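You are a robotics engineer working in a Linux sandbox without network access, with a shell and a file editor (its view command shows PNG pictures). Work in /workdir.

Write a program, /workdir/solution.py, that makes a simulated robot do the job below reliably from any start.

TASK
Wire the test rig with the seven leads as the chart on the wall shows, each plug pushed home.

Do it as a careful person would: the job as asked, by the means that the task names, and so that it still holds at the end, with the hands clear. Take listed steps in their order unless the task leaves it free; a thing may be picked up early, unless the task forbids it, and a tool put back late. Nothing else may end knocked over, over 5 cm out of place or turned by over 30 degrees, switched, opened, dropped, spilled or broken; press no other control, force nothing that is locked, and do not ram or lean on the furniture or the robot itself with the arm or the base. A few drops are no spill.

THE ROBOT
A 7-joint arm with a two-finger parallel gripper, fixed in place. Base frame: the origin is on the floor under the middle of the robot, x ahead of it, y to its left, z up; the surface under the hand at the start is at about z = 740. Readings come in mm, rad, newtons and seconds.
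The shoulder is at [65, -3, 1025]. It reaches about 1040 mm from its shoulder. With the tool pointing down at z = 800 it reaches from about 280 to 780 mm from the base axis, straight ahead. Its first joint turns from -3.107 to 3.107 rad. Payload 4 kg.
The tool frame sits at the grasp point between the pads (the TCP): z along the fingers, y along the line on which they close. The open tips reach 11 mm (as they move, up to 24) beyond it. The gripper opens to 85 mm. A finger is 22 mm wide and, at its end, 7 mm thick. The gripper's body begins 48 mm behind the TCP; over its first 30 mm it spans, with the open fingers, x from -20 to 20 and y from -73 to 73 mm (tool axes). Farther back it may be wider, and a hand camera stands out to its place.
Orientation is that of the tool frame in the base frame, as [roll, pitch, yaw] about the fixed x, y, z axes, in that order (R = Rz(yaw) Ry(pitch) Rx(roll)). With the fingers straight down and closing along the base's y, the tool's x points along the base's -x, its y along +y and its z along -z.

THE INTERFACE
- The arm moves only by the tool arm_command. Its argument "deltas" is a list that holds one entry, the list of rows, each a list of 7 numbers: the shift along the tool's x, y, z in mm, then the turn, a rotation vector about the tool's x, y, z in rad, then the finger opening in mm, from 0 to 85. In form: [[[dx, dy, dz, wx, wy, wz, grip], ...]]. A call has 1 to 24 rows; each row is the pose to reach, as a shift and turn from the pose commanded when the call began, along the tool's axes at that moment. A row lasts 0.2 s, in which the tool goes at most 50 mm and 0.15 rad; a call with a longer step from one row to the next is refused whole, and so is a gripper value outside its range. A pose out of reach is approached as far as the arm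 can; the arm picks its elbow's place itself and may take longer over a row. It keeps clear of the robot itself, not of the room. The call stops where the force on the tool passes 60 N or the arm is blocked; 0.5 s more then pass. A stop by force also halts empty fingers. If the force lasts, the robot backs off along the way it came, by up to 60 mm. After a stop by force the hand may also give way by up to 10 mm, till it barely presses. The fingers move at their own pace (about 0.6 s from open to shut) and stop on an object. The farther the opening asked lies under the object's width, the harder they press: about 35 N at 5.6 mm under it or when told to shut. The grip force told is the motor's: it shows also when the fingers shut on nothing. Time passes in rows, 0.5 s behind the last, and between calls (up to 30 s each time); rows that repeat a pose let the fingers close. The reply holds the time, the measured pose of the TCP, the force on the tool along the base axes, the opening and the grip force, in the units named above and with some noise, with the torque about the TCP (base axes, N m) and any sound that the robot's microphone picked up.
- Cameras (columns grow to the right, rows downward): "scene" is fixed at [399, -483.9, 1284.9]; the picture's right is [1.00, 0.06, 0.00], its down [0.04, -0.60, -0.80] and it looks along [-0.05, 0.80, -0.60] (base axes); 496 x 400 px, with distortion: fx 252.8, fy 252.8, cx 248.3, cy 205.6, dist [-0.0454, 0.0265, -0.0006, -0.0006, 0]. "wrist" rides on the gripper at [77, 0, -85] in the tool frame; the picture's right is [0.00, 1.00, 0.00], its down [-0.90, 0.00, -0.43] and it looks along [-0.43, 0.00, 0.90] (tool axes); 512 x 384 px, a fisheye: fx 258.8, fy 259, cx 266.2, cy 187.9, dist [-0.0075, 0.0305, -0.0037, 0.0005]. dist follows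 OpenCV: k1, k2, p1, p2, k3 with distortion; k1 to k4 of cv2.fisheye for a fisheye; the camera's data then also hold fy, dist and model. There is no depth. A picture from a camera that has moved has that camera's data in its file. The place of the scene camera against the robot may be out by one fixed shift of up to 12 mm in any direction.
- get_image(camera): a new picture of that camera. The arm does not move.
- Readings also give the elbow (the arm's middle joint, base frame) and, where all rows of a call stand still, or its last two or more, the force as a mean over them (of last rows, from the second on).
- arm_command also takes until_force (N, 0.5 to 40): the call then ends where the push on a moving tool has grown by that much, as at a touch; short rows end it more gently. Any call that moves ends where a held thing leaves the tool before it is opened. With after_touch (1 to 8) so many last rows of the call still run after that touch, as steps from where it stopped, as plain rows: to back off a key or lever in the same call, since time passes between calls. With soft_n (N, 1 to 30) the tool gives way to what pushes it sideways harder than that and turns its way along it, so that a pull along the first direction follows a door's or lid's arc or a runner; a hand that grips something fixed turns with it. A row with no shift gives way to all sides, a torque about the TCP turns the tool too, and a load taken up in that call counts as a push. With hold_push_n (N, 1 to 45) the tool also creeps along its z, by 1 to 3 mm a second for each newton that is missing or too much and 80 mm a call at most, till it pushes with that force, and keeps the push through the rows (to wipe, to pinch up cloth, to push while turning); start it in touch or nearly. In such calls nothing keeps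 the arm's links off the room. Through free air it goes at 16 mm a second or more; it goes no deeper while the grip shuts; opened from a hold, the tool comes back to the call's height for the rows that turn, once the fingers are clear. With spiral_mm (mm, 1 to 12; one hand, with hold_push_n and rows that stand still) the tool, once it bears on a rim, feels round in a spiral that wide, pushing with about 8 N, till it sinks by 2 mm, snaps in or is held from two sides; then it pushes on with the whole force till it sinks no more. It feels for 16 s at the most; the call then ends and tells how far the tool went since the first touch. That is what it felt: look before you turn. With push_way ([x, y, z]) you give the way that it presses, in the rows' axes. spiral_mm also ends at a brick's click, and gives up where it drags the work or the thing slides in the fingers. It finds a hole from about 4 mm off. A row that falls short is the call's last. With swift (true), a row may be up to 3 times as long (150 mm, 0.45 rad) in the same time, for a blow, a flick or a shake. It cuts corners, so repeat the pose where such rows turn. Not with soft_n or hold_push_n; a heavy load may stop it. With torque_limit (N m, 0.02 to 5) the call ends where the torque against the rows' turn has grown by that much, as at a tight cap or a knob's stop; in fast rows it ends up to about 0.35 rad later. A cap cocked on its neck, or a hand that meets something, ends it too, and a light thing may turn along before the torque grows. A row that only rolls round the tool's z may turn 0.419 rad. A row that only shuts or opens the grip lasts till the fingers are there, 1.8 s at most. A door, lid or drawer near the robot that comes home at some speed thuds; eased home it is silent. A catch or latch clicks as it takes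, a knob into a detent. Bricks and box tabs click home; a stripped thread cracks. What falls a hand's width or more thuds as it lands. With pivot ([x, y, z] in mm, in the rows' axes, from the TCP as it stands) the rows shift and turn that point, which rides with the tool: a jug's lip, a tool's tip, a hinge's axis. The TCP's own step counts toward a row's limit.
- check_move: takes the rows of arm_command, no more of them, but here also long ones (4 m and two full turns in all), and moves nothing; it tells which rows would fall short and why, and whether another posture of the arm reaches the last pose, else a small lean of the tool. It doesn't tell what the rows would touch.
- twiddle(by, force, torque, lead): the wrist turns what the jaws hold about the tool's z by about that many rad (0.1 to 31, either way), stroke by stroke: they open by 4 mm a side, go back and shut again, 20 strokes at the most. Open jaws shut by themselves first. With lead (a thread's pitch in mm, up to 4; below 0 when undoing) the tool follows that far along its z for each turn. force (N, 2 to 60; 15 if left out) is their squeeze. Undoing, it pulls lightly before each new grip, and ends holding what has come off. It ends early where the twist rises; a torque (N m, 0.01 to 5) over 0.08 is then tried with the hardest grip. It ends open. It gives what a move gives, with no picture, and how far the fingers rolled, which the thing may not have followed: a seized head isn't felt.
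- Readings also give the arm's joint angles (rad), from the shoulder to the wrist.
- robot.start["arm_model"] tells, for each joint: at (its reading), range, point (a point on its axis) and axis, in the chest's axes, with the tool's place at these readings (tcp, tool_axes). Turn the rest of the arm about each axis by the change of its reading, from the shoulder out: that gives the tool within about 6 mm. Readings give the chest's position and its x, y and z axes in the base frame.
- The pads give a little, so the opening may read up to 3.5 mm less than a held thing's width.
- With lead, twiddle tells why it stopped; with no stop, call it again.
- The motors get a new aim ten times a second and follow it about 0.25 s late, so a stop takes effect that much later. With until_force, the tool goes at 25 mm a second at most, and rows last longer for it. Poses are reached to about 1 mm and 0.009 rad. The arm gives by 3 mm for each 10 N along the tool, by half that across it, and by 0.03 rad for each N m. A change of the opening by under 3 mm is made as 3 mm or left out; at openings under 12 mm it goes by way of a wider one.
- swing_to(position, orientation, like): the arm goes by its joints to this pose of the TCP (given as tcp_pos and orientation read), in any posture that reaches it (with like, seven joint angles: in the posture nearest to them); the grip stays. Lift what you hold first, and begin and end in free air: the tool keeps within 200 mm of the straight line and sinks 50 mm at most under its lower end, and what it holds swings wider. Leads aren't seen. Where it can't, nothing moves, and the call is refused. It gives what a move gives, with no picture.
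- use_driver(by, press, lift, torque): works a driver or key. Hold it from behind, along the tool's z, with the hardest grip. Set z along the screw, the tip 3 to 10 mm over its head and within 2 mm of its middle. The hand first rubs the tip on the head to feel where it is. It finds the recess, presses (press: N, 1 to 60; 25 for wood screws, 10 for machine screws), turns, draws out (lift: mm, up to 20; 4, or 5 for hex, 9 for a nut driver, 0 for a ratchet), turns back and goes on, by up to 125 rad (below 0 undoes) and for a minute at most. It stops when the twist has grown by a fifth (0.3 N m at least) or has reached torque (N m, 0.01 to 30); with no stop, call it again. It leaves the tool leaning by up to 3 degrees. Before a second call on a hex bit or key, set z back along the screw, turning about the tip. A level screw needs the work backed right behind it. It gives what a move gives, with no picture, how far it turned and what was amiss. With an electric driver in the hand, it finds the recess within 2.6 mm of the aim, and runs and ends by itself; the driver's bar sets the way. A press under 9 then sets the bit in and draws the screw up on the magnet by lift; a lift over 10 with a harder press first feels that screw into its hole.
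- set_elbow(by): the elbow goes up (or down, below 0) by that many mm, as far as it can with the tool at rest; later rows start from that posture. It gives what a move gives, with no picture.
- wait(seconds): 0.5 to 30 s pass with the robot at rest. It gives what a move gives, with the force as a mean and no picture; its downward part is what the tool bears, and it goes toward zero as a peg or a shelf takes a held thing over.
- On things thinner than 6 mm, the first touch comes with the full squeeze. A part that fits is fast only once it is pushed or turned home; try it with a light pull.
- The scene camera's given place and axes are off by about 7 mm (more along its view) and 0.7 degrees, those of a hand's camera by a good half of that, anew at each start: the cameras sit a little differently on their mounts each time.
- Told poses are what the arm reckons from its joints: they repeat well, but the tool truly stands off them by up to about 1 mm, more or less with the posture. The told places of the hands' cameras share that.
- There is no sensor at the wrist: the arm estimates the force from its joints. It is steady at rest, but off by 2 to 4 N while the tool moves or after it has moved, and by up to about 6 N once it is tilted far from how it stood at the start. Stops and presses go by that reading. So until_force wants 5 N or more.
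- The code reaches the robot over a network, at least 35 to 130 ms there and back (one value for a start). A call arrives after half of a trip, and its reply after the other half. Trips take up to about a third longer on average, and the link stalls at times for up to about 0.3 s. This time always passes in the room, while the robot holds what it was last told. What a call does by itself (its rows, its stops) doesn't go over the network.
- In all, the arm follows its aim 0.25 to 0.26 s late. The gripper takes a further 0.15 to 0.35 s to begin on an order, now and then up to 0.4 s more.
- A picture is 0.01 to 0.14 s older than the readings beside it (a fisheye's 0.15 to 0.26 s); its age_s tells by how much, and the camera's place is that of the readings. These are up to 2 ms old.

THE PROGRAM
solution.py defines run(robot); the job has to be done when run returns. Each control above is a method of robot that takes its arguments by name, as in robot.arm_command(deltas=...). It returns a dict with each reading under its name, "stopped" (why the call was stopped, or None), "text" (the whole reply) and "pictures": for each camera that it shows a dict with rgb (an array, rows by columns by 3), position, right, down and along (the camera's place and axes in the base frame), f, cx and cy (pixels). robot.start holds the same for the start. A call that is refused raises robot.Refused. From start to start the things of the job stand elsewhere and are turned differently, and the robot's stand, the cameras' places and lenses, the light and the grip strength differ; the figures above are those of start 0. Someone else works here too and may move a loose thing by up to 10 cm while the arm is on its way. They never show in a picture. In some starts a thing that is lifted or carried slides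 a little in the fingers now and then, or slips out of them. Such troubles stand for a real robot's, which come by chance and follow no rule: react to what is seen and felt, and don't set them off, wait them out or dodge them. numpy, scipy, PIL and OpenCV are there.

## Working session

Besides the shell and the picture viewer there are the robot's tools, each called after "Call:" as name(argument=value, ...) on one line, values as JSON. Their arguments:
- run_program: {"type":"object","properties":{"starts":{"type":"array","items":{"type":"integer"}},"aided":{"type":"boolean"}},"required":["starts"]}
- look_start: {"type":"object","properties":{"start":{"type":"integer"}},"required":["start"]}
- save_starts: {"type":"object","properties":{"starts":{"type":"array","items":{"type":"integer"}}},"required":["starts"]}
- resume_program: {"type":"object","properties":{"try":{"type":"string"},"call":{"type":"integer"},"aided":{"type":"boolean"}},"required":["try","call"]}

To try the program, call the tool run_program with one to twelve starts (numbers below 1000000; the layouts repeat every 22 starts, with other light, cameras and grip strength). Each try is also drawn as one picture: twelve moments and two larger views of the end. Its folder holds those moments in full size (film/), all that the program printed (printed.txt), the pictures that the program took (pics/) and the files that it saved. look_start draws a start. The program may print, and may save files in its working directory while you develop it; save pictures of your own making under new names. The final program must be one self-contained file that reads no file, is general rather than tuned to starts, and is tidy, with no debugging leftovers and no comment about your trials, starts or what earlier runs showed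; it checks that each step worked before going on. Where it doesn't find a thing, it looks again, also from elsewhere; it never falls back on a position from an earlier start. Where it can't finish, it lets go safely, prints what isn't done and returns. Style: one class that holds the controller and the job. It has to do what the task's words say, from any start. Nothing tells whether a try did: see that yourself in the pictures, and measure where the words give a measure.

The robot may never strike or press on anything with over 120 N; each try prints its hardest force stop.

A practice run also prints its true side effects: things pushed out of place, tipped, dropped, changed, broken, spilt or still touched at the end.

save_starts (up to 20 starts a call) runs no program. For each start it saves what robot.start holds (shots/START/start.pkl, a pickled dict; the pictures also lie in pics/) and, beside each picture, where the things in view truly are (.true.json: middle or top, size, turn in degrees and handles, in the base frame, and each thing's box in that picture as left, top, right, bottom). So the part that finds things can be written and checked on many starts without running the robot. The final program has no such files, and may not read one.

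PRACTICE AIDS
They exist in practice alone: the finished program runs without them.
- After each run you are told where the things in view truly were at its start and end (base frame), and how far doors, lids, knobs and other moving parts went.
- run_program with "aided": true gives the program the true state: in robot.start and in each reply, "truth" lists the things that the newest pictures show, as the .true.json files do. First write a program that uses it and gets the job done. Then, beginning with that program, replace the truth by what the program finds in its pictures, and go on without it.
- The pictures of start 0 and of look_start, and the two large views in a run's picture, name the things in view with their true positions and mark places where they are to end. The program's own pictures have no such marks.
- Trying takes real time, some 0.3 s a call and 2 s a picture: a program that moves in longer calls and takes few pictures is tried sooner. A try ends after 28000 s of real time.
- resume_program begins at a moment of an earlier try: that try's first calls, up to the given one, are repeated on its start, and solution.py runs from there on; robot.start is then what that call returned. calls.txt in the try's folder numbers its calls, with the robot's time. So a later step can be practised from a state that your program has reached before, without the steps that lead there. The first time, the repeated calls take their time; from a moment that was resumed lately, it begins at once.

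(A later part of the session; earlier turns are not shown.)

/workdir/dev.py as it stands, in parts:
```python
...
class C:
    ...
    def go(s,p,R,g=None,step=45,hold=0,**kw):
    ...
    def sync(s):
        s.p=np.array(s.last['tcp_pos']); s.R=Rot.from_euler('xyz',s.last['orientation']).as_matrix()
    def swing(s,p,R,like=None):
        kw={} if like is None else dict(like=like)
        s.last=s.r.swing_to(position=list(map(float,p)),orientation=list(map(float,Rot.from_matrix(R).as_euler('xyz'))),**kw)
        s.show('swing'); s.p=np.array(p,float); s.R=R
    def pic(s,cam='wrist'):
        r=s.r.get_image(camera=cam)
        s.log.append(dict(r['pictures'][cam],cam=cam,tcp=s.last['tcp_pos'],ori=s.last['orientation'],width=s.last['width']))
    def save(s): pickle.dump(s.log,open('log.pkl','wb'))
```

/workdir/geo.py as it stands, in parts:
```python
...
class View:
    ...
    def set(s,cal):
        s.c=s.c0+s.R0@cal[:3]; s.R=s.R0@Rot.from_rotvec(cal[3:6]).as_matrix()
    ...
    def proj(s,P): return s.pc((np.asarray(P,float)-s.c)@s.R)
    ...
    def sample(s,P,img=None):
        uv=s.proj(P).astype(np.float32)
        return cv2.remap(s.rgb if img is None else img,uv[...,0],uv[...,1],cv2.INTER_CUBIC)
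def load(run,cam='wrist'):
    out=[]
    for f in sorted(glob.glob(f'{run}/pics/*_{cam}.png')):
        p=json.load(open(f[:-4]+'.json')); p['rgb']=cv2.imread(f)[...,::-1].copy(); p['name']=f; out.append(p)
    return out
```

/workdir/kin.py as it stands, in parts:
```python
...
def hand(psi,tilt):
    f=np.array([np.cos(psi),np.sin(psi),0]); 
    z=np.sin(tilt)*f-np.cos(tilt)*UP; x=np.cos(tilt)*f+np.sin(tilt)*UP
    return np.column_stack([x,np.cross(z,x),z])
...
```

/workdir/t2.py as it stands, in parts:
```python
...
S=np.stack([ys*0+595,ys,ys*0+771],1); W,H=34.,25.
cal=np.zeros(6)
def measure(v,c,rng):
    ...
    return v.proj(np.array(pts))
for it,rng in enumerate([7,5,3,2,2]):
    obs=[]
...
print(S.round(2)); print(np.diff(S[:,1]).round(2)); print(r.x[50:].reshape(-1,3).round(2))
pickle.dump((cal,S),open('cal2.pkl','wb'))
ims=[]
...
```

View /workdir/v/a.png

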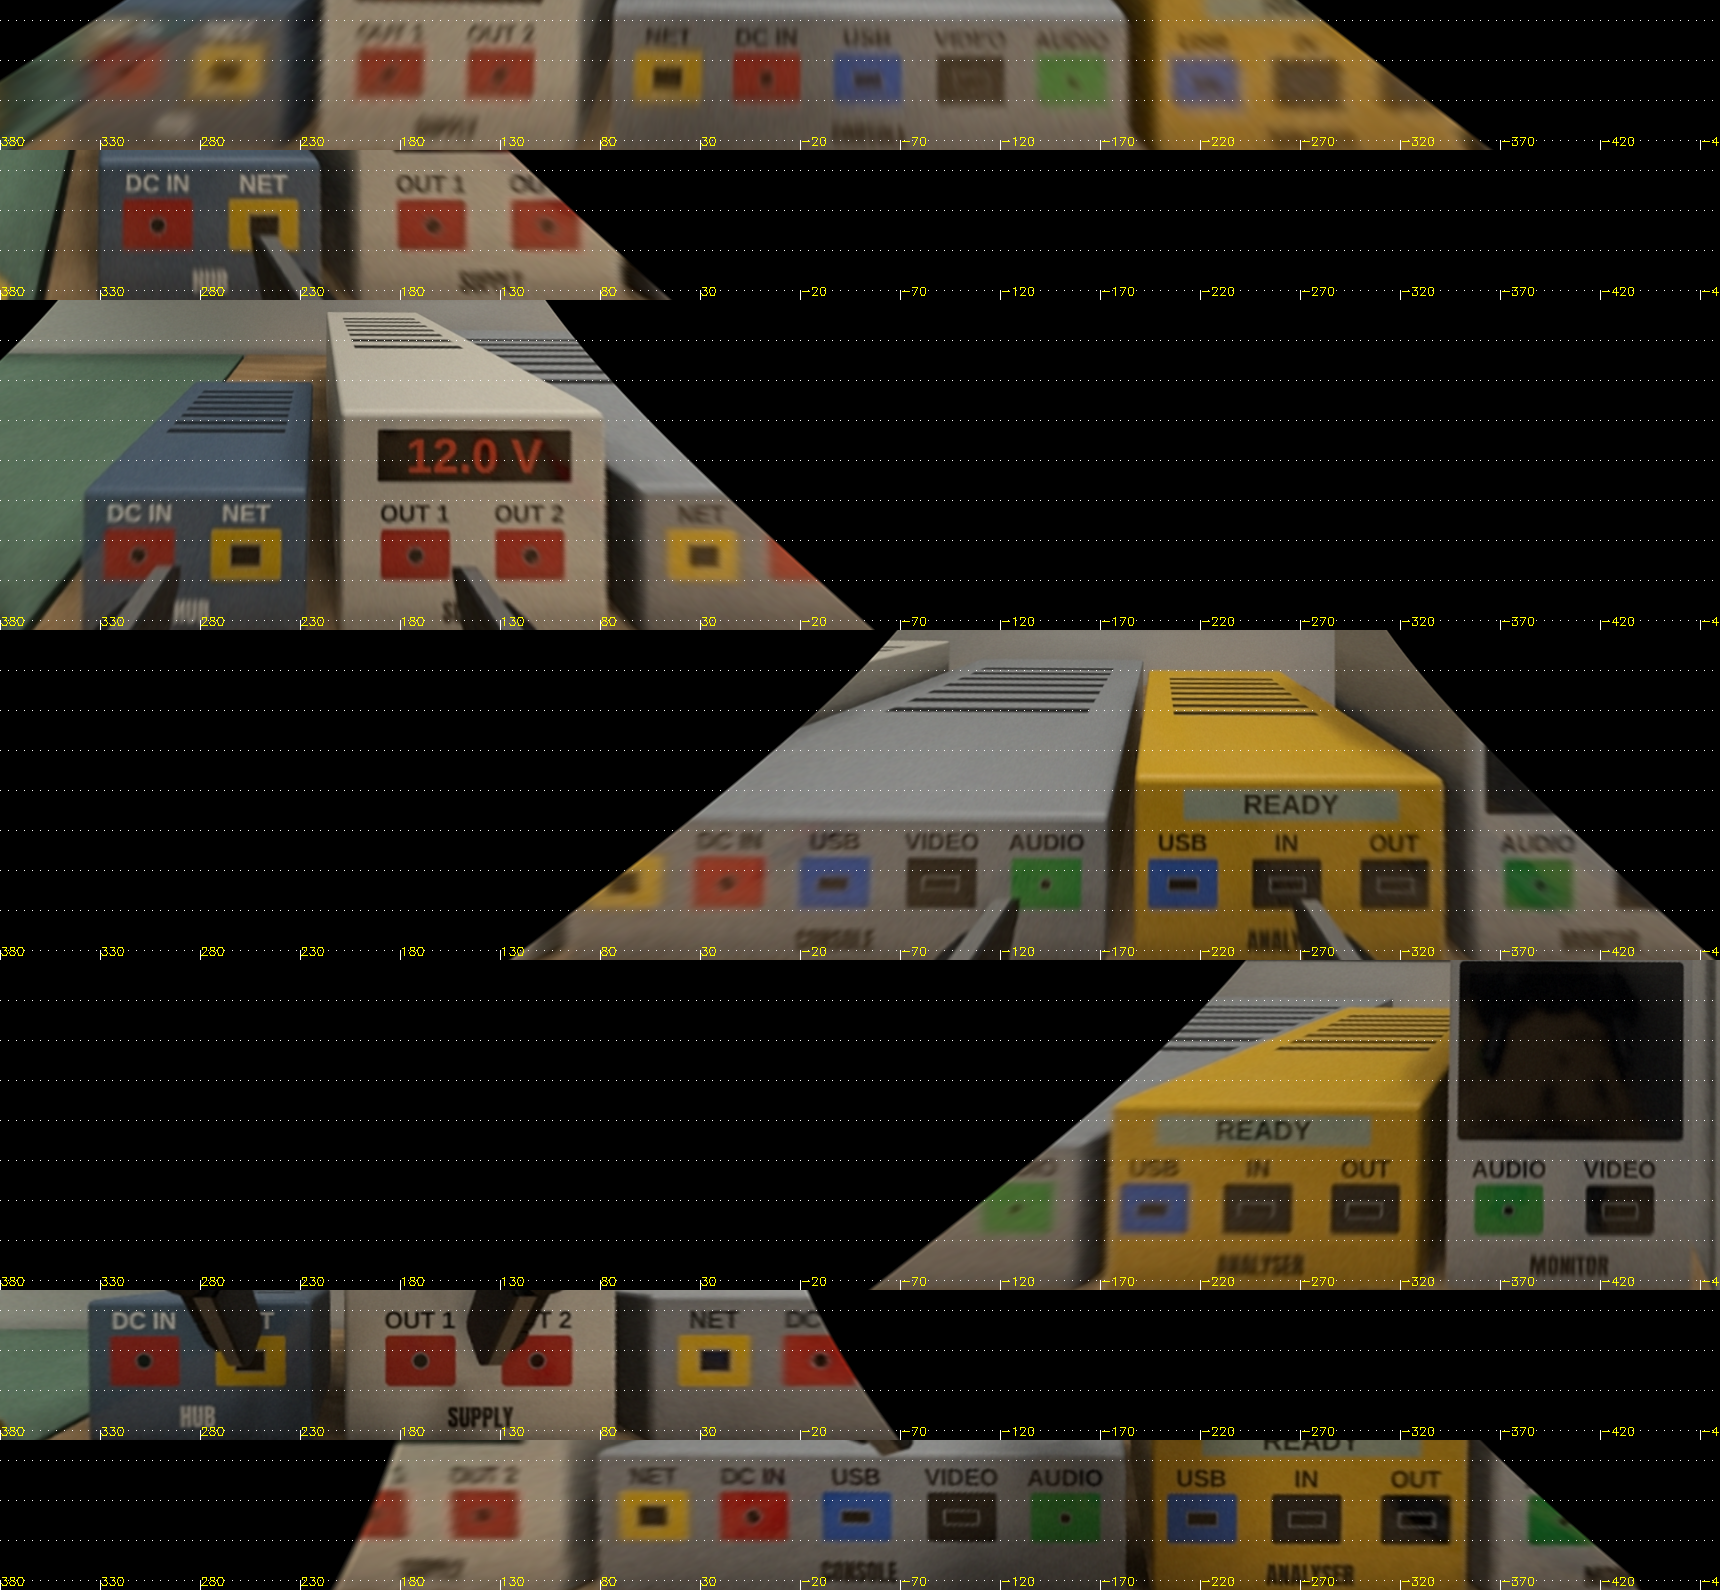

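```bash
cd /workdir; cat > t3.py <<'EOF'
from geo import *
from scipy.optimize import least_squares
L5=load('runs/005_start2'); L4=load('runs/004_start2')
L=L5[8:-2]+L4[1:]
V=[View(p) for p in L]
# hole centres picked on the strips rectified at x=587: view, socket, column, row
pk=[(0,4,677,21),(0,5,767,22),(0,6,860,22),(0,8,1047,25),(0,3,523,19),(3,0,155,30),(3,2,408,31),(3,3,513,31),(5,0,155,30),(5,1,253,30),(5,2,408,30),(5,3,513,30),(5,4,673,31),
(10,5,766,27),(10,6,862,28),(10,7,961,28),(10,8,1056,28),(10,9,1182,29),(10,10,1277,29),(10,11,1376,30),(10,12,1509,31),(14,9,1183,28),(14,10,1280,28),(14,11,1380,29),(14,12,1513,29),(14,13,1617,30),
(18,0,151,53),(18,2,416,53),(18,3,529,53),(18,4,699,53),(18,5,800,53),(22,4,668,54),(22,5,765,55),(22,6,863,55),(22,7,965,56),(22,8,1066,56),(22,9,1198,57),(22,10,1299,57),(22,11,1405,58),(22,3,504,54)]
obs=[(i,k,V[i].proj([587,380-u/2,800-w/2])) for i,k,u,w in pk]
ys=np.array([303,252,173,119,36,-14,-63,-112,-161,-225,-275,-324,-385,-440.])
def res(x):
    for v in V: v.set(x[:6])
    return np.concatenate([V[i].proj([x[6],x[8+k],x[7]])-uv for i,k,uv in obs])
r=least_squares(res,np.r_[np.zeros(6),585,780,ys],x_scale='jac')
print(r.x.round(3),np.std(r.fun)); pickle.dump(r.x,open('init.pkl','wb'))
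EOF
python3 t3.py; sed -i 's/^cal=np.zeros(6)/x=pickle.load(open("init.pkl","rb")); cal=x[:6]; S=np.stack([ys*0+x[6],x[8:],ys*0+x[7]],1); W,H=31,23/; s/\[7,5,3,2,2\]/[3,2,2,2]/' t2.py; python3 t2.py
```

```text
[ 7.04000e-01  5.88900e+00  2.95100e+00  4.00000e-03  6.00000e-03
 -2.00000e-03  5.85115e+02  7.79324e+02  3.00883e+02  2.51818e+02
  1.74559e+02  1.21383e+02  4.13520e+01 -5.26200e+00 -5.30070e+01
 -1.01943e+02 -1.49877e+02 -2.13003e+02 -2.60990e+02 -3.11077e+02
 -3.77900e+02 -4.30270e+02] 0.3426351695398555
70 0.10101305415869888 [0.46 5.73 2.24] [ 0.14  0.4  -0.12] 32.00504263022988 22.97639985033212
69 0.09699520191765032 [0.46 5.69 2.26] [ 0.12  0.4  -0.12] 32.007071564095774 22.979229332371208
69 0.09759812469971507 [0.46 5.69 2.26] [ 0.12  0.4  -0.12] 32.007199525177214 22.9786055484533
69 0.07195857761223579 [0.63 5.35 2.26] [-0.    0.34 -0.13] 31.993826323428156 22.973955212446892
[[ 584.96  301.06  779.53]
 [ 584.88  252.16  779.69]
 [ 584.92  174.43  779.74]
 [ 584.9   121.54  779.8 ]
 [ 585.01   41.58  779.76]
 [ 584.99   -5.49  779.81]
 [ 584.93  -53.54  779.81]
 [ 585.01 -102.43  779.73]
 [ 584.82 -150.44  779.77]
 [ 584.96 -213.32  779.67]
 [ 585.02 -261.34  779.57]
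 [ 585.07 -311.41  779.48]
 [ 584.92 -378.52  779.5 ]
 [ 584.86 -430.59  779.34]]
[-48.9  -77.73 -52.89 -79.96 -47.07 -48.05 -48.89 -48.02 -62.88 -48.02
 -50.07 -67.1  -52.07]
[[-0.   -0.   -0.  ]
 [-0.    0.   -0.  ]
 [ 0.   -0.    0.  ]
 [ 0.07  0.48 -0.11]
 [ 0.02  0.04 -0.23]
 [ 0.27  0.3  -0.16]
 [ 0.26 -0.05 -0.19]
 [ 0.    0.    0.  ]
 [-0.   -0.    0.  ]
 [ 0.    0.    0.  ]
 [ 0.11 -0.69 -0.01]
 [-0.07  0.02  0.09]
 [ 0.35  0.7   0.01]
 [-0.18  0.15  0.  ]
 [-0.18 -0.31  0.02]
 [-0.38 -0.31  0.21]
 [ 0.36 -0.12  0.04]
 [ 0.52 -0.17  0.  ]
 [ 0.3  -0.23  0.06]
 [-0.15 -0.1   0.13]
 [-2.34  1.78  0.38]
 [-0.23  0.06 -0.14]
 [ 0.   -0.05 -0.07]
 [-0.1  -0.39 -0.03]
 [-0.07 -0.07  0.03]]
```

View /workdir/v/a.png

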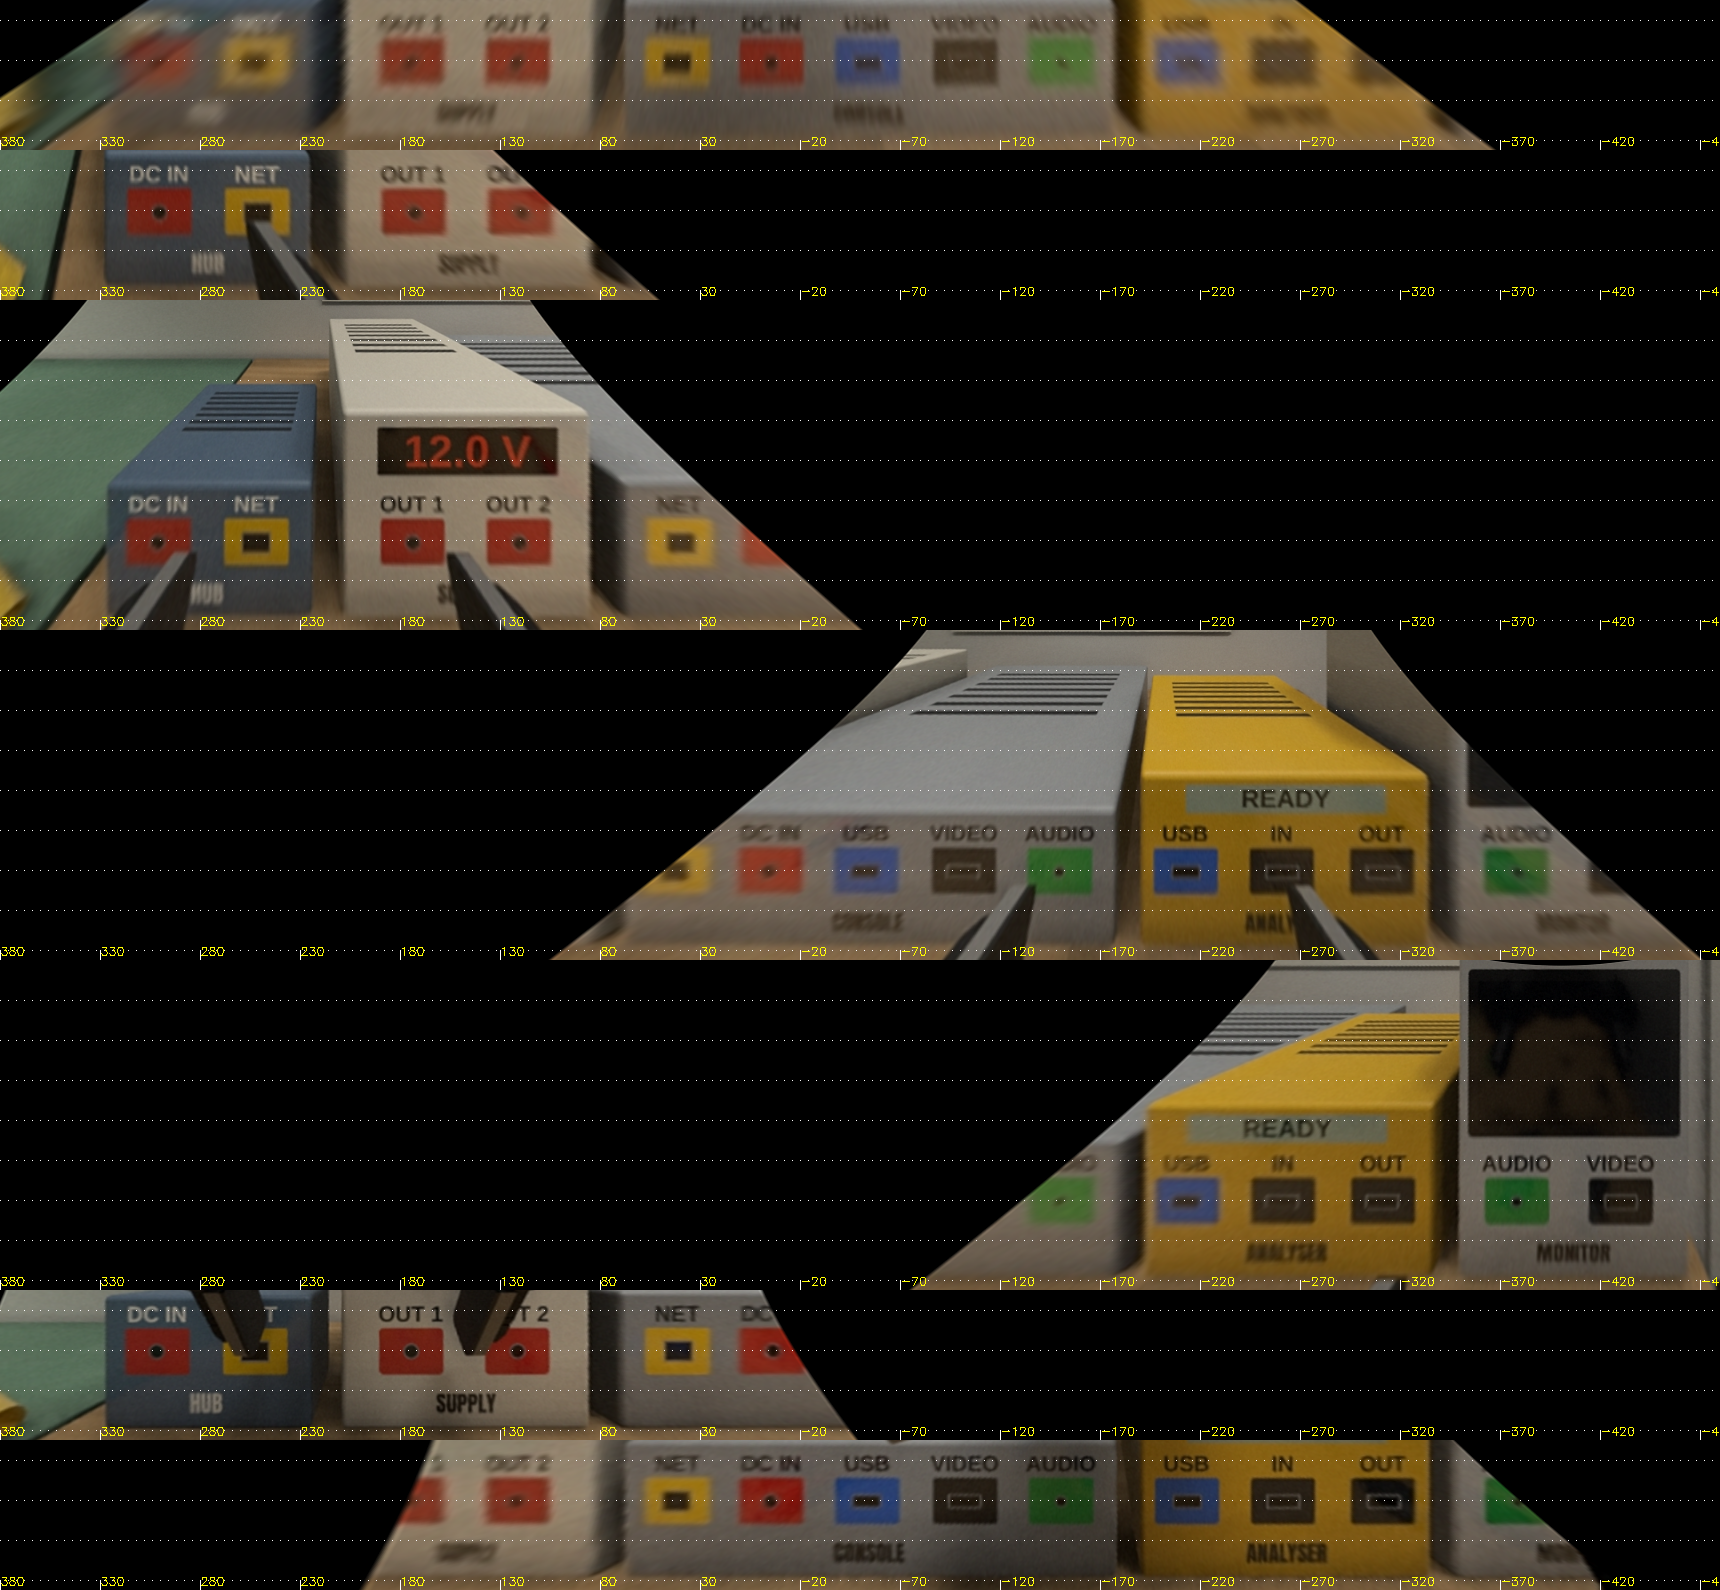

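```bash
cd /workdir; cat > solution.py <<'EOF'
import sys; sys.path.insert(0,'/workdir')
from dev import *
def run(robot):
    c=C(robot)
    rad=np.radians
    c.swing([450,0,1000],hand(0,0),[0,0.3,0,1.6,0,1.2,0])
    c.go([450,0,850],hand(0,0))
    for x,y,a in [(478,308,3),(423,164,-20),(474,-53,-16),(502,-156,-25),(428,-275,-25)]:
        R=hand(rad(a),rad(10)); f=np.array([np.cos(rad(a)),np.sin(rad(a)),0])
        p=np.array([x,y,790.])-f*25
        c.go(p,R,hold=2); c.pic()
        c.go(p-f*35,R,hold=2); c.pic()
        R=hand(rad(a+60),rad(0)); f=np.array([np.cos(rad(a+60)),np.sin(rad(a+60)),0])
        c.go(np.array([x,y,790.])+f*0,R,hold=2); c.pic()
    c.save()
EOF
```

```text
(no output)
```

Call:
run_program(starts=[2])

```text
start 2: the program ran to its end; ended at 44 s after 32 calls; force stops 0; side effects: none; picture: runs/006_start2/film.png
truly, at the start (base frame, mm): red power lead middle [366.0, 278.0, 743.0]; red power plug middle [478.0, 308.0, 746.0], turned -87.0 degrees; red power plug middle [480.0, 260.0, 746.0], turned -87.0 degrees; yellow network lead middle [307.0, 181.0, 743.0]; yellow network plug middle [423.0, 164.0, 747.0], turned -110.0 degrees; yellow network plug middle [406.0, 119.0, 747.0], turned -110.0 degrees; red power lead middle [424.0, -2.0, 743.0]; red power plug middle [513.0, 74.0, 746.0], turned -61.0 degrees; red power plug middle [534.0, 30.0, 746.0], turned -62.0 degrees; blue usb lead middle [359.0, -50.0, 744.0]; blue usb plug middle [474.0, -53.0, 746.0], turned -106.0 degrees; blue usb plug middle [463.0, -99.0, 746.0], turned -99.0 degrees; black video lead middle [390.0, -131.0, 743.0]; black video plug middle [502.0, -156.0, 746.0], turned -115.0 degrees; black video plug middle [483.0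, -200.0, 746.0], turned -115.0 degrees; green audio lead middle [310.0, -261.0, 742.0]
truly, at the end (base frame, mm): red power lead middle [366.0, 278.0, 743.0]; red power plug middle [478.0, 308.0, 746.0], turned -87.0 degrees; red power plug middle [480.0, 260.0, 746.0], turned -87.0 degrees; yellow network lead middle [307.0, 181.0, 743.0]; yellow network plug middle [423.0, 164.0, 747.0], turned -110.0 degrees; yellow network plug middle [406.0, 119.0, 747.0], turned -110.0 degrees; red power lead middle [424.0, -2.0, 743.0]; red power plug middle [513.0, 74.0, 746.0], turned -61.0 degrees; red power plug middle [534.0, 30.0, 746.0], turned -62.0 degrees; blue usb lead middle [359.0, -50.0, 744.0]; blue usb plug middle [474.0, -53.0, 746.0], turned -106.0 degrees; blue usb plug middle [463.0, -99.0, 746.0], turned -99.0 degrees; black video lead middle [390.0, -131.0, 743.0]; black video plug middle [502.0, -156.0, 746.0], turned -115.0 degrees; black video plug middle [483.0, -200.0, 746.0], turned -115.0 degrees; green audio lead middle [310.0, -261.0, 742.0]
.817, 0.175] None ['mean force: [-1.39, -0.23, 0.72]']
go t 19.6 [400.1, 172.4, 790.2] [-3.14, -0.171, -0.353] F [-1.7, 0.4, -0.3] T [-0.08, -0.2, 0.12] w 85.3 0.1 q [0.742, 0.555, 0.223, 2.182, 0.056, 0.311, -0.962] None ['mean force: [-1.39, 0.03, -0.1]']
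go t 20.9 [366.7, 184.6, 789.7] [-3.142, -0.171, -0.351] F [-0.2, -0.5, 0.4] T [0.13, -0.05, 0.05] w 85.3 0.1 q [0.857, 0.536, 0.258, 2.246, 0.045, 0.279, -1.035] None ['mean force: [-0.63, -0.78, 0.33]']
go t 23.6 [423.3, 164.1, 789.8] [-3.14, 0.0, 0.7] F [-1.2, -0.8, 1.3] T [0.03, -0.12, 0.11] w 85.3 0.1 q [0.222, 0.632, -0.279, 1.997, 0.311, 0.555, -0.016] None ['mean force: [-0.96, -0.53, 1.05]']
go t 26.3 [449.6, -46.2, 790.3] [3.141, -0.173, -0.276] F [-0.9, 0.6, 0.7] T [-0.01, 0.03, 0.13] w 85.3 0.1 q [-0.093, 0.545, 0.007, 2.199, 0.117, 0.23, -0.288] None ['mean force: [-0.78, 0.31, 0.57]']
go t 27.6 [416.3, -36.6, 790.0] [3.142, -0.173, -0.274] F [-0.3, -0.8, 0.9] T [0.22, -0.05, 0.15] w 85.3 0.0 q [-0.052, 0.506, 0.031, 2.307, 0.117, 0.161, -0.309] None ['mean force: [-0.74, -0.55, 0.94]']
go t 30.4 [474.1, -53.3, 790.1] [-3.14, -0.004, 0.77] F [-1.1, -0.6, -0.2] T [0.05, -0.01, 0.05] w 85.3 0.1 q [-0.424, 0.681, -0.421, 1.932, 0.452, 0.62, 0.483] None ['mean force: [-1.28, -0.37, 0.23]']
go t 33.3 [479.2, -145.5, 789.9] [-3.14, -0.175, -0.438] F [-1.8, -1.0, 0.9] T [0.16, -0.18, 0.1] w 85.3 0.0 q [-0.354, 0.607, -0.042, 2.035, 0.131, 0.328, -0.236] None ['mean force: [-1.55, -0.59, 0.81]']
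go t 34.6 [447.5, -130.2, 789.8] [-3.14, -0.175, -0.436] F [-1.1, -0.4, 1.0] T [0.07, -0.08, 0.13] w 85.3 0.1 q [-0.33, 0.564, -0.024, 2.149, 0.134, 0.257, -0.253] None ['mean force: [-1.41, -0.17, 0.97]']
go t 37.3 [501.3, -156.3, 790.0] [-3.14, -0.003, 0.607] F [-1.3, -0.2, 1.0] T [-0.07, -0.13, 0.1] w 85.3 0.0 q [-0.604, 0.752, -0.401, 1.754, 0.41, 0.719, 0.595] None ['mean force: [-1.32, -0.3, 0.7]']
go t 40.0 [405.1, -264.4, 790.1] [-3.138, -0.176, -0.438] F [-0.5, -0.2, 0.7] T [0.05, -0.03, 0.16] w 85.3 0.1 q [-0.801, 0.606, -0.154, 2.059, 0.134, 0.314, 0.12] None ['mean force: [-0.6, -0.01, 0.73]']
go t 41.4 [373.4, -249.2, 789.7] [-3.138, -0.176, -0.437] F [-1.3, -0.3, 1.3] T [0.01, -0.28, 0.08] w 85.3 0.0 q [-0.831, 0.565, -0.157, 2.169, 0.14, 0.246, 0.136] None ['mean force: [-1.51, -0.08, 1.02]']
go t 44.1 [427.9, -275.1, 790.1] [3.14, 0.004, 0.613] F [-1.5, -0.3, -0.2] T [0.08, -0.15, 0.08] w 85.3 0.0 q [-0.944, 0.752, -0.464, 1.784, 0.487, 0.721, 0.827] None ['mean force: [-1.36, -0.53, 0.3]']
```

```bash
cd /workdir; cat > t4.py <<'EOF'
from geo import *
cal,S=pickle.load(open('cal2.pkl','rb'))
L=load('runs/006_start2')[1:]
rows=[[],[],[]]
for k,(x,y,a,h) in enumerate([(478,308,3,13),(423,164,-20,14),(474,-53,-16,12),(502,-156,-25,12),(428,-275,-25,11)]):
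    a=np.radians(a); f=np.array([np.cos(a),np.sin(a),0]); l=np.array([-f[1],f[0],0])
    for j in range(3):
        v=View(L[3*k+j],cal)
        w,u=np.meshgrid(np.arange(22,-22,-0.125),np.arange(32,-42,-0.125))
        im=v.sample(np.array([x,y,740+(h if j!=1 else h/2)])+u[...,None]*f+w[...,None]*l)[...,::-1].copy()
        for t in range(-40,31,10): 
            r=int((32-t)*8); im[r,::6]=255; cv2.putText(im,str(t),(0,r),0,0.4,(255,255,255))
        for t in range(-20,21,10): im[::6,int((22-t)*8)]=255
        rows[j].append(im)
cv2.imwrite('v/a.png',np.vstack([np.hstack(r) for r in rows]))
EOF
python3 t4.py
```

```text
(no output)
```

View /workdir/v/a.png

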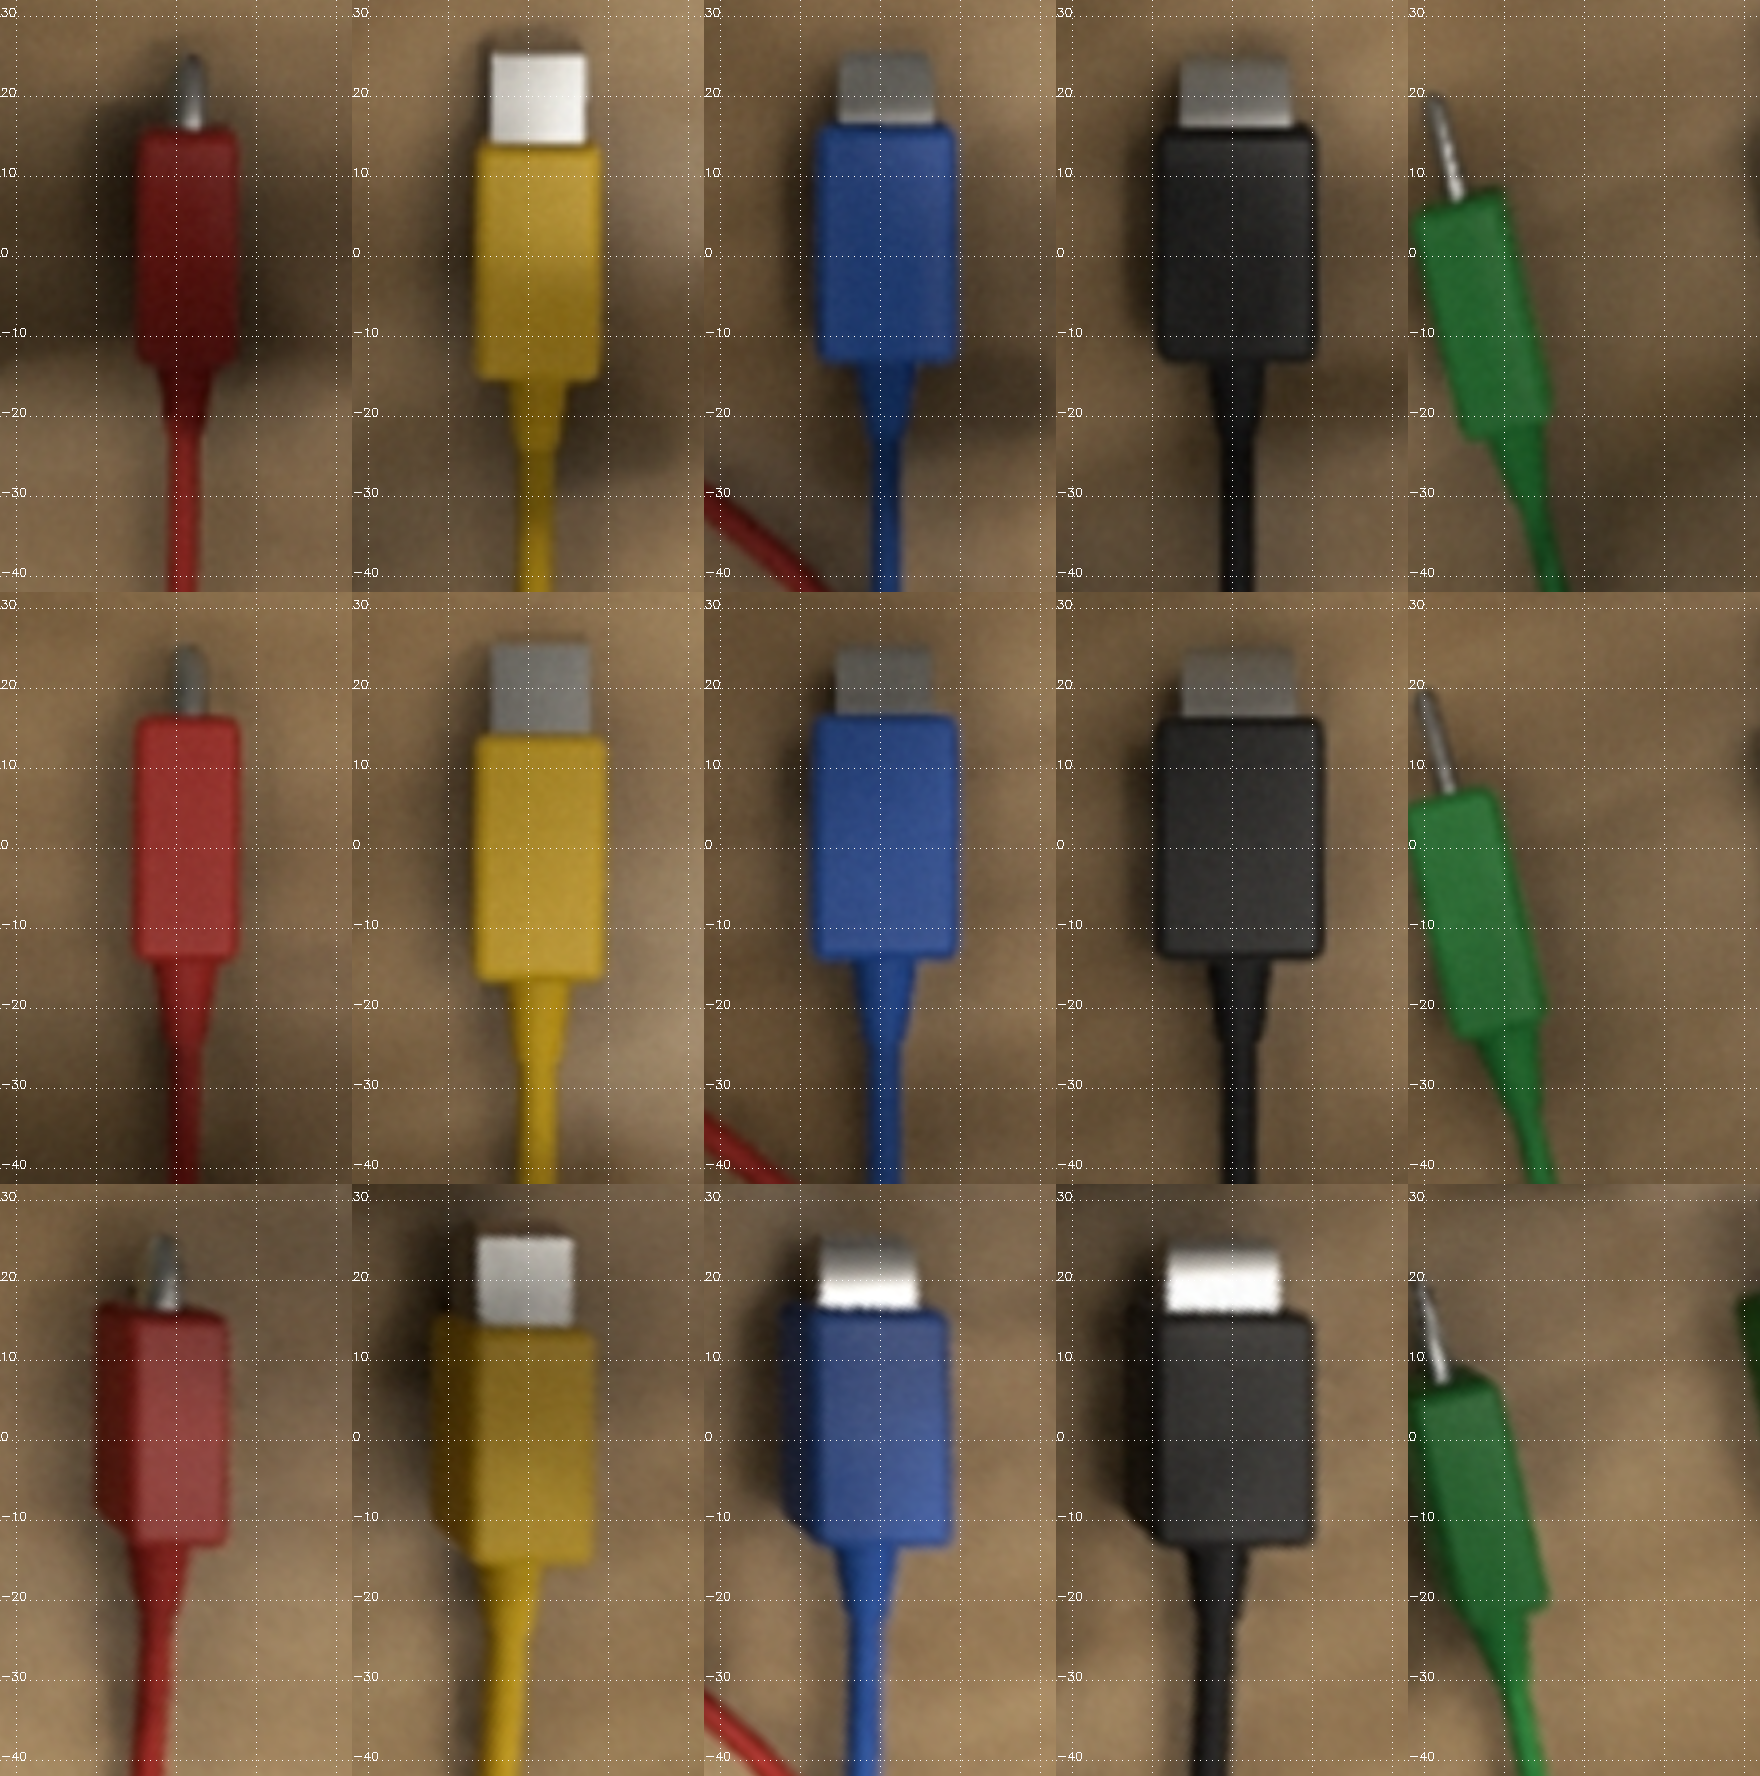

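```bash
cd /workdir; cat > solution.py <<'EOF'
import sys; sys.path.insert(0,'/workdir')
from dev import *
rad=np.radians
cal,S=pickle.load(open('/workdir/cal2.pkl','rb'))
def fw(a): return np.array([np.cos(a),np.sin(a),0])
def run(robot):
    c=C(robot)
    c.swing([450,0,1000],hand(0,0),[0,0.3,0,1.6,0,1.2,0])
    c.go([450,0,850],hand(0,0))
    th=rad(25)
    for (x,y,a,front,w,h,tip,k) in [(478,306.5,2,16,13,13,9,0),(474,-54,-16,16.5,18,12,8.5,6),(423,162.5,-20,14,16,14,12,1),(502,-157,-25,16,21,12,8.5,7)]:
        print('=====',k)
        a=rad(a); R=hand(a,th); f=fw(a)
        F=np.array([x,y,740+h/2])+front*f   # body front centre
        corner=F-6*f; corner[2]=741+22*np.sin(th)
        p=corner-R@np.array([11,0,24.])
        c.go(p+[0,0,50],R,w+14,hold=3); c.pic()
        c.go(p,R,step=25,hold=2); c.pic()
        c.go(p,R,0,hold=3); c.pic()
        Ft=R.T@(F-np.array(c.last['tcp_pos']))
        c.go(p+[0,0,45],R,step=25,hold=2); c.pic()
        R=hand(0,th); f=fw(0)
        home=S[k]-R@Ft
        print('home',home)
        c.go(home-f*(tip+25)+[0,0,8],R,step=25,hold=2); c.pic()
        c.go(home-f*(tip+4),R,step=25,hold=3); c.pic()
        for d in [-tip+1,-tip+3,-tip+5,-2,0,2,4,6,8]:
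            c.go(home+f*d,R,step=2,hold=2)
            if c.last['stopped']: c.sync(); break
        c.pic()
        c.go(home,R,hold=2)
        c.go(home,R,w+12,hold=3); c.pic()
        c.go(home-R[:,2]*50,R,hold=2); c.pic()
        c.go(home-f*90+[0,0,60],hand(0,rad(35)),hold=2); c.pic()
    c.pic('scene')
    c.save()
EOF
```

```text
(no output)
```

Call:
run_program(starts=[2])

```text
start 2: the program ran to its end; ended at 129 s after 119 calls; force stops 0; side effects: none; picture: runs/007_start2/film.png
truly, at the start (base frame, mm): red power lead middle [366.0, 278.0, 743.0]; red power plug middle [478.0, 308.0, 746.0], turned -87.0 degrees; red power plug middle [480.0, 260.0, 746.0], turned -87.0 degrees; yellow network lead middle [307.0, 181.0, 743.0]; yellow network plug middle [423.0, 164.0, 747.0], turned -110.0 degrees; yellow network plug middle [406.0, 119.0, 747.0], turned -110.0 degrees; red power lead middle [424.0, -2.0, 743.0]; red power plug middle [513.0, 74.0, 746.0], turned -61.0 degrees; red power plug middle [534.0, 30.0, 746.0], turned -62.0 degrees; blue usb lead middle [359.0, -50.0, 744.0]; blue usb plug middle [474.0, -53.0, 746.0], turned -106.0 degrees; blue usb plug middle [463.0, -99.0, 746.0], turned -99.0 degrees; black video lead middle [390.0, -131.0, 743.0]; black video plug middle [502.0, -156.0, 746.0], turned -115.0 degrees; black video plug middle [483.0, -200.0, 746.0], turned -115.0 degrees; green audio lead middle [310.0, -261.0, 742.0]
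truly, at the end (base frame, mm): red power lead middle [442.0, 312.0, 752.0]; red power plug middle [568.0, 302.0, 780.0], turned -90.0 degrees; red power plug middle [513.0, 230.0, 746.0], turned -118.0 degrees; yellow network lead middle [426.0, 244.0, 753.0]; yellow network plug middle [571.0, 253.0, 780.0], turned -90.0 degrees; yellow network plug middle [424.0, 104.0, 747.0], turned -164.0 degrees; red power lead middle [426.0, -5.0, 743.0]; red power plug middle [513.0, 74.0, 746.0], turned -61.0 degrees; red power plug middle [534.0, 30.0, 746.0], turned -62.0 degrees; blue usb lead middle [422.0, -43.0, 753.0]; blue usb plug middle [569.0, -53.0, 780.0], turned -90.0 degrees; blue usb plug middle [466.0, -109.0, 746.0], turned -99.0 degrees; black video lead middle [440.0, -106.0, 754.0]; black video plug middle [569.0, -102.0, 780.0], turned -90.0 degrees; black video plug middle [497.0, -213.0, 746.0], turned -134.0 degrees; green audio lead middle [310.0, -261.0, 742.0]
32, 0.01, 0.82]']
go t 114.1 [549.8, -103.1, 802.6] [3.138, -0.431, -0.004] F [-5.2, 0.5, 0.2] T [-0.17, -0.11, 0.13] w 21.3 39.4 q [-0.424, 0.628, -0.201, 2.089, 0.18, 0.017, 0.103] None ['mean force: [-5.12, 0.52, 0.14]']
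go t 115.3 [550.1, -102.8, 802.5] [3.14, -0.429, -0.002] F [-8.1, 0.8, 0.7] T [-0.08, -0.1, 0.14] w 21.3 38.4 q [-0.424, 0.628, -0.202, 2.084, 0.18, 0.024, 0.103] None ['mean force: [-8.07, 0.87, 0.8]']
go t 116.5 [552.0, -102.0, 802.8] [3.14, -0.429, -0.002] F [-7.5, 1.8, 1.6] T [-0.13, 0.01, 0.04] w 20.8 38.9 q [-0.422, 0.63, -0.202, 2.079, 0.18, 0.028, 0.103] None ['mean force: [-7.48, 1.79, 1.53]']
go t 117.7 [552.2, -102.0, 802.8] [-3.139, -0.427, -0.004] F [-10.1, 1.1, 2.4] T [-0.18, 0.01, -0.01] w 20.8 38.4 q [-0.426, 0.632, -0.208, 2.075, 0.18, 0.033, 0.103] None ['mean force: [-9.84, 1.2, 2.56]']
go t 118.9 [553.5, -102.0, 802.8] [-3.14, -0.426, -0.002] F [-11.6, 2.2, 3.1] T [-0.23, -0.02, 0.02] w 20.8 38.5 q [-0.428, 0.634, -0.211, 2.07, 0.18, 0.04, 0.105] None ['mean force: [-11.42, 2.1, 3.02]']
go t 120.1 [553.8, -102.0, 802.8] [-3.14, -0.424, -0.002] F [-13.3, 2.1, 3.6] T [-0.22, -0.02, 0.05] w 20.8 38.6 q [-0.428, 0.634, -0.211, 2.066, 0.18, 0.045, 0.103] None ['mean force: [-13.06, 1.96, 3.64]']
go t 121.3 [554.5, -102.0, 802.7] [-3.14, -0.422, -0.002] F [-15.6, 1.8, 4.5] T [-0.16, 0.02, 0.1] w 20.8 39.0 q [-0.428, 0.635, -0.211, 2.061, 0.178, 0.051, 0.103] None ['mean force: [-15.48, 1.84, 4.48]']
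go t 122.5 [558.7, -102.1, 802.7] [-3.14, -0.424, -0.002] F [-13.8, 1.8, 2.9] T [-0.16, -0.21, 0.06] w 20.8 38.6 q [-0.424, 0.641, -0.209, 2.053, 0.178, 0.052, 0.103] None ['mean force: [-13.47, 1.77, 2.67]', 'heard: snap']
go t 123.8 [558.4, -102.2, 802.3] [-3.138, -0.436, 0.002] F [-0.1, 2.0, -1.8] T [-0.16, -0.18, 0.1] w 20.8 38.3 q [-0.433, 0.641, -0.216, 2.065, 0.182, 0.028, 0.108] None ['mean force: [-0.36, 1.92, -2.17]']
go t 126.0 [558.4, -102.2, 802.4] [-3.138, -0.436, 0.002] F [-1.9, 0.1, 1.6] T [-0.17, -0.26, 0.06] w 32.7 0.0 q [-0.433, 0.641, -0.216, 2.063, 0.182, 0.03, 0.108] None ['mean force: [-2.12, 0.24, 1.45]']
go t 127.5 [535.1, -103.3, 848.4] [-3.138, -0.436, 0.002] F [-1.3, 0.2, 0.3] T [0.04, -0.32, 0.06] w 32.7 0.0 q [-0.525, 0.51, -0.305, 2.1, 0.175, 0.134, 0.122] None ['mean force: [-1.39, 0.24, 0.71]']
go t 129.1 [466.7, -103.1, 863.2] [3.141, -0.611, 0.002] F [-2.0, 0.5, -0.4] T [0.04, -0.33, -0.04] w 32.7 0.0 q [-0.775, 0.421, -0.44, 2.44, 0.246, -0.257, 0.164] None ['mean force: [-2.17, 0.4, 0.48]']
```

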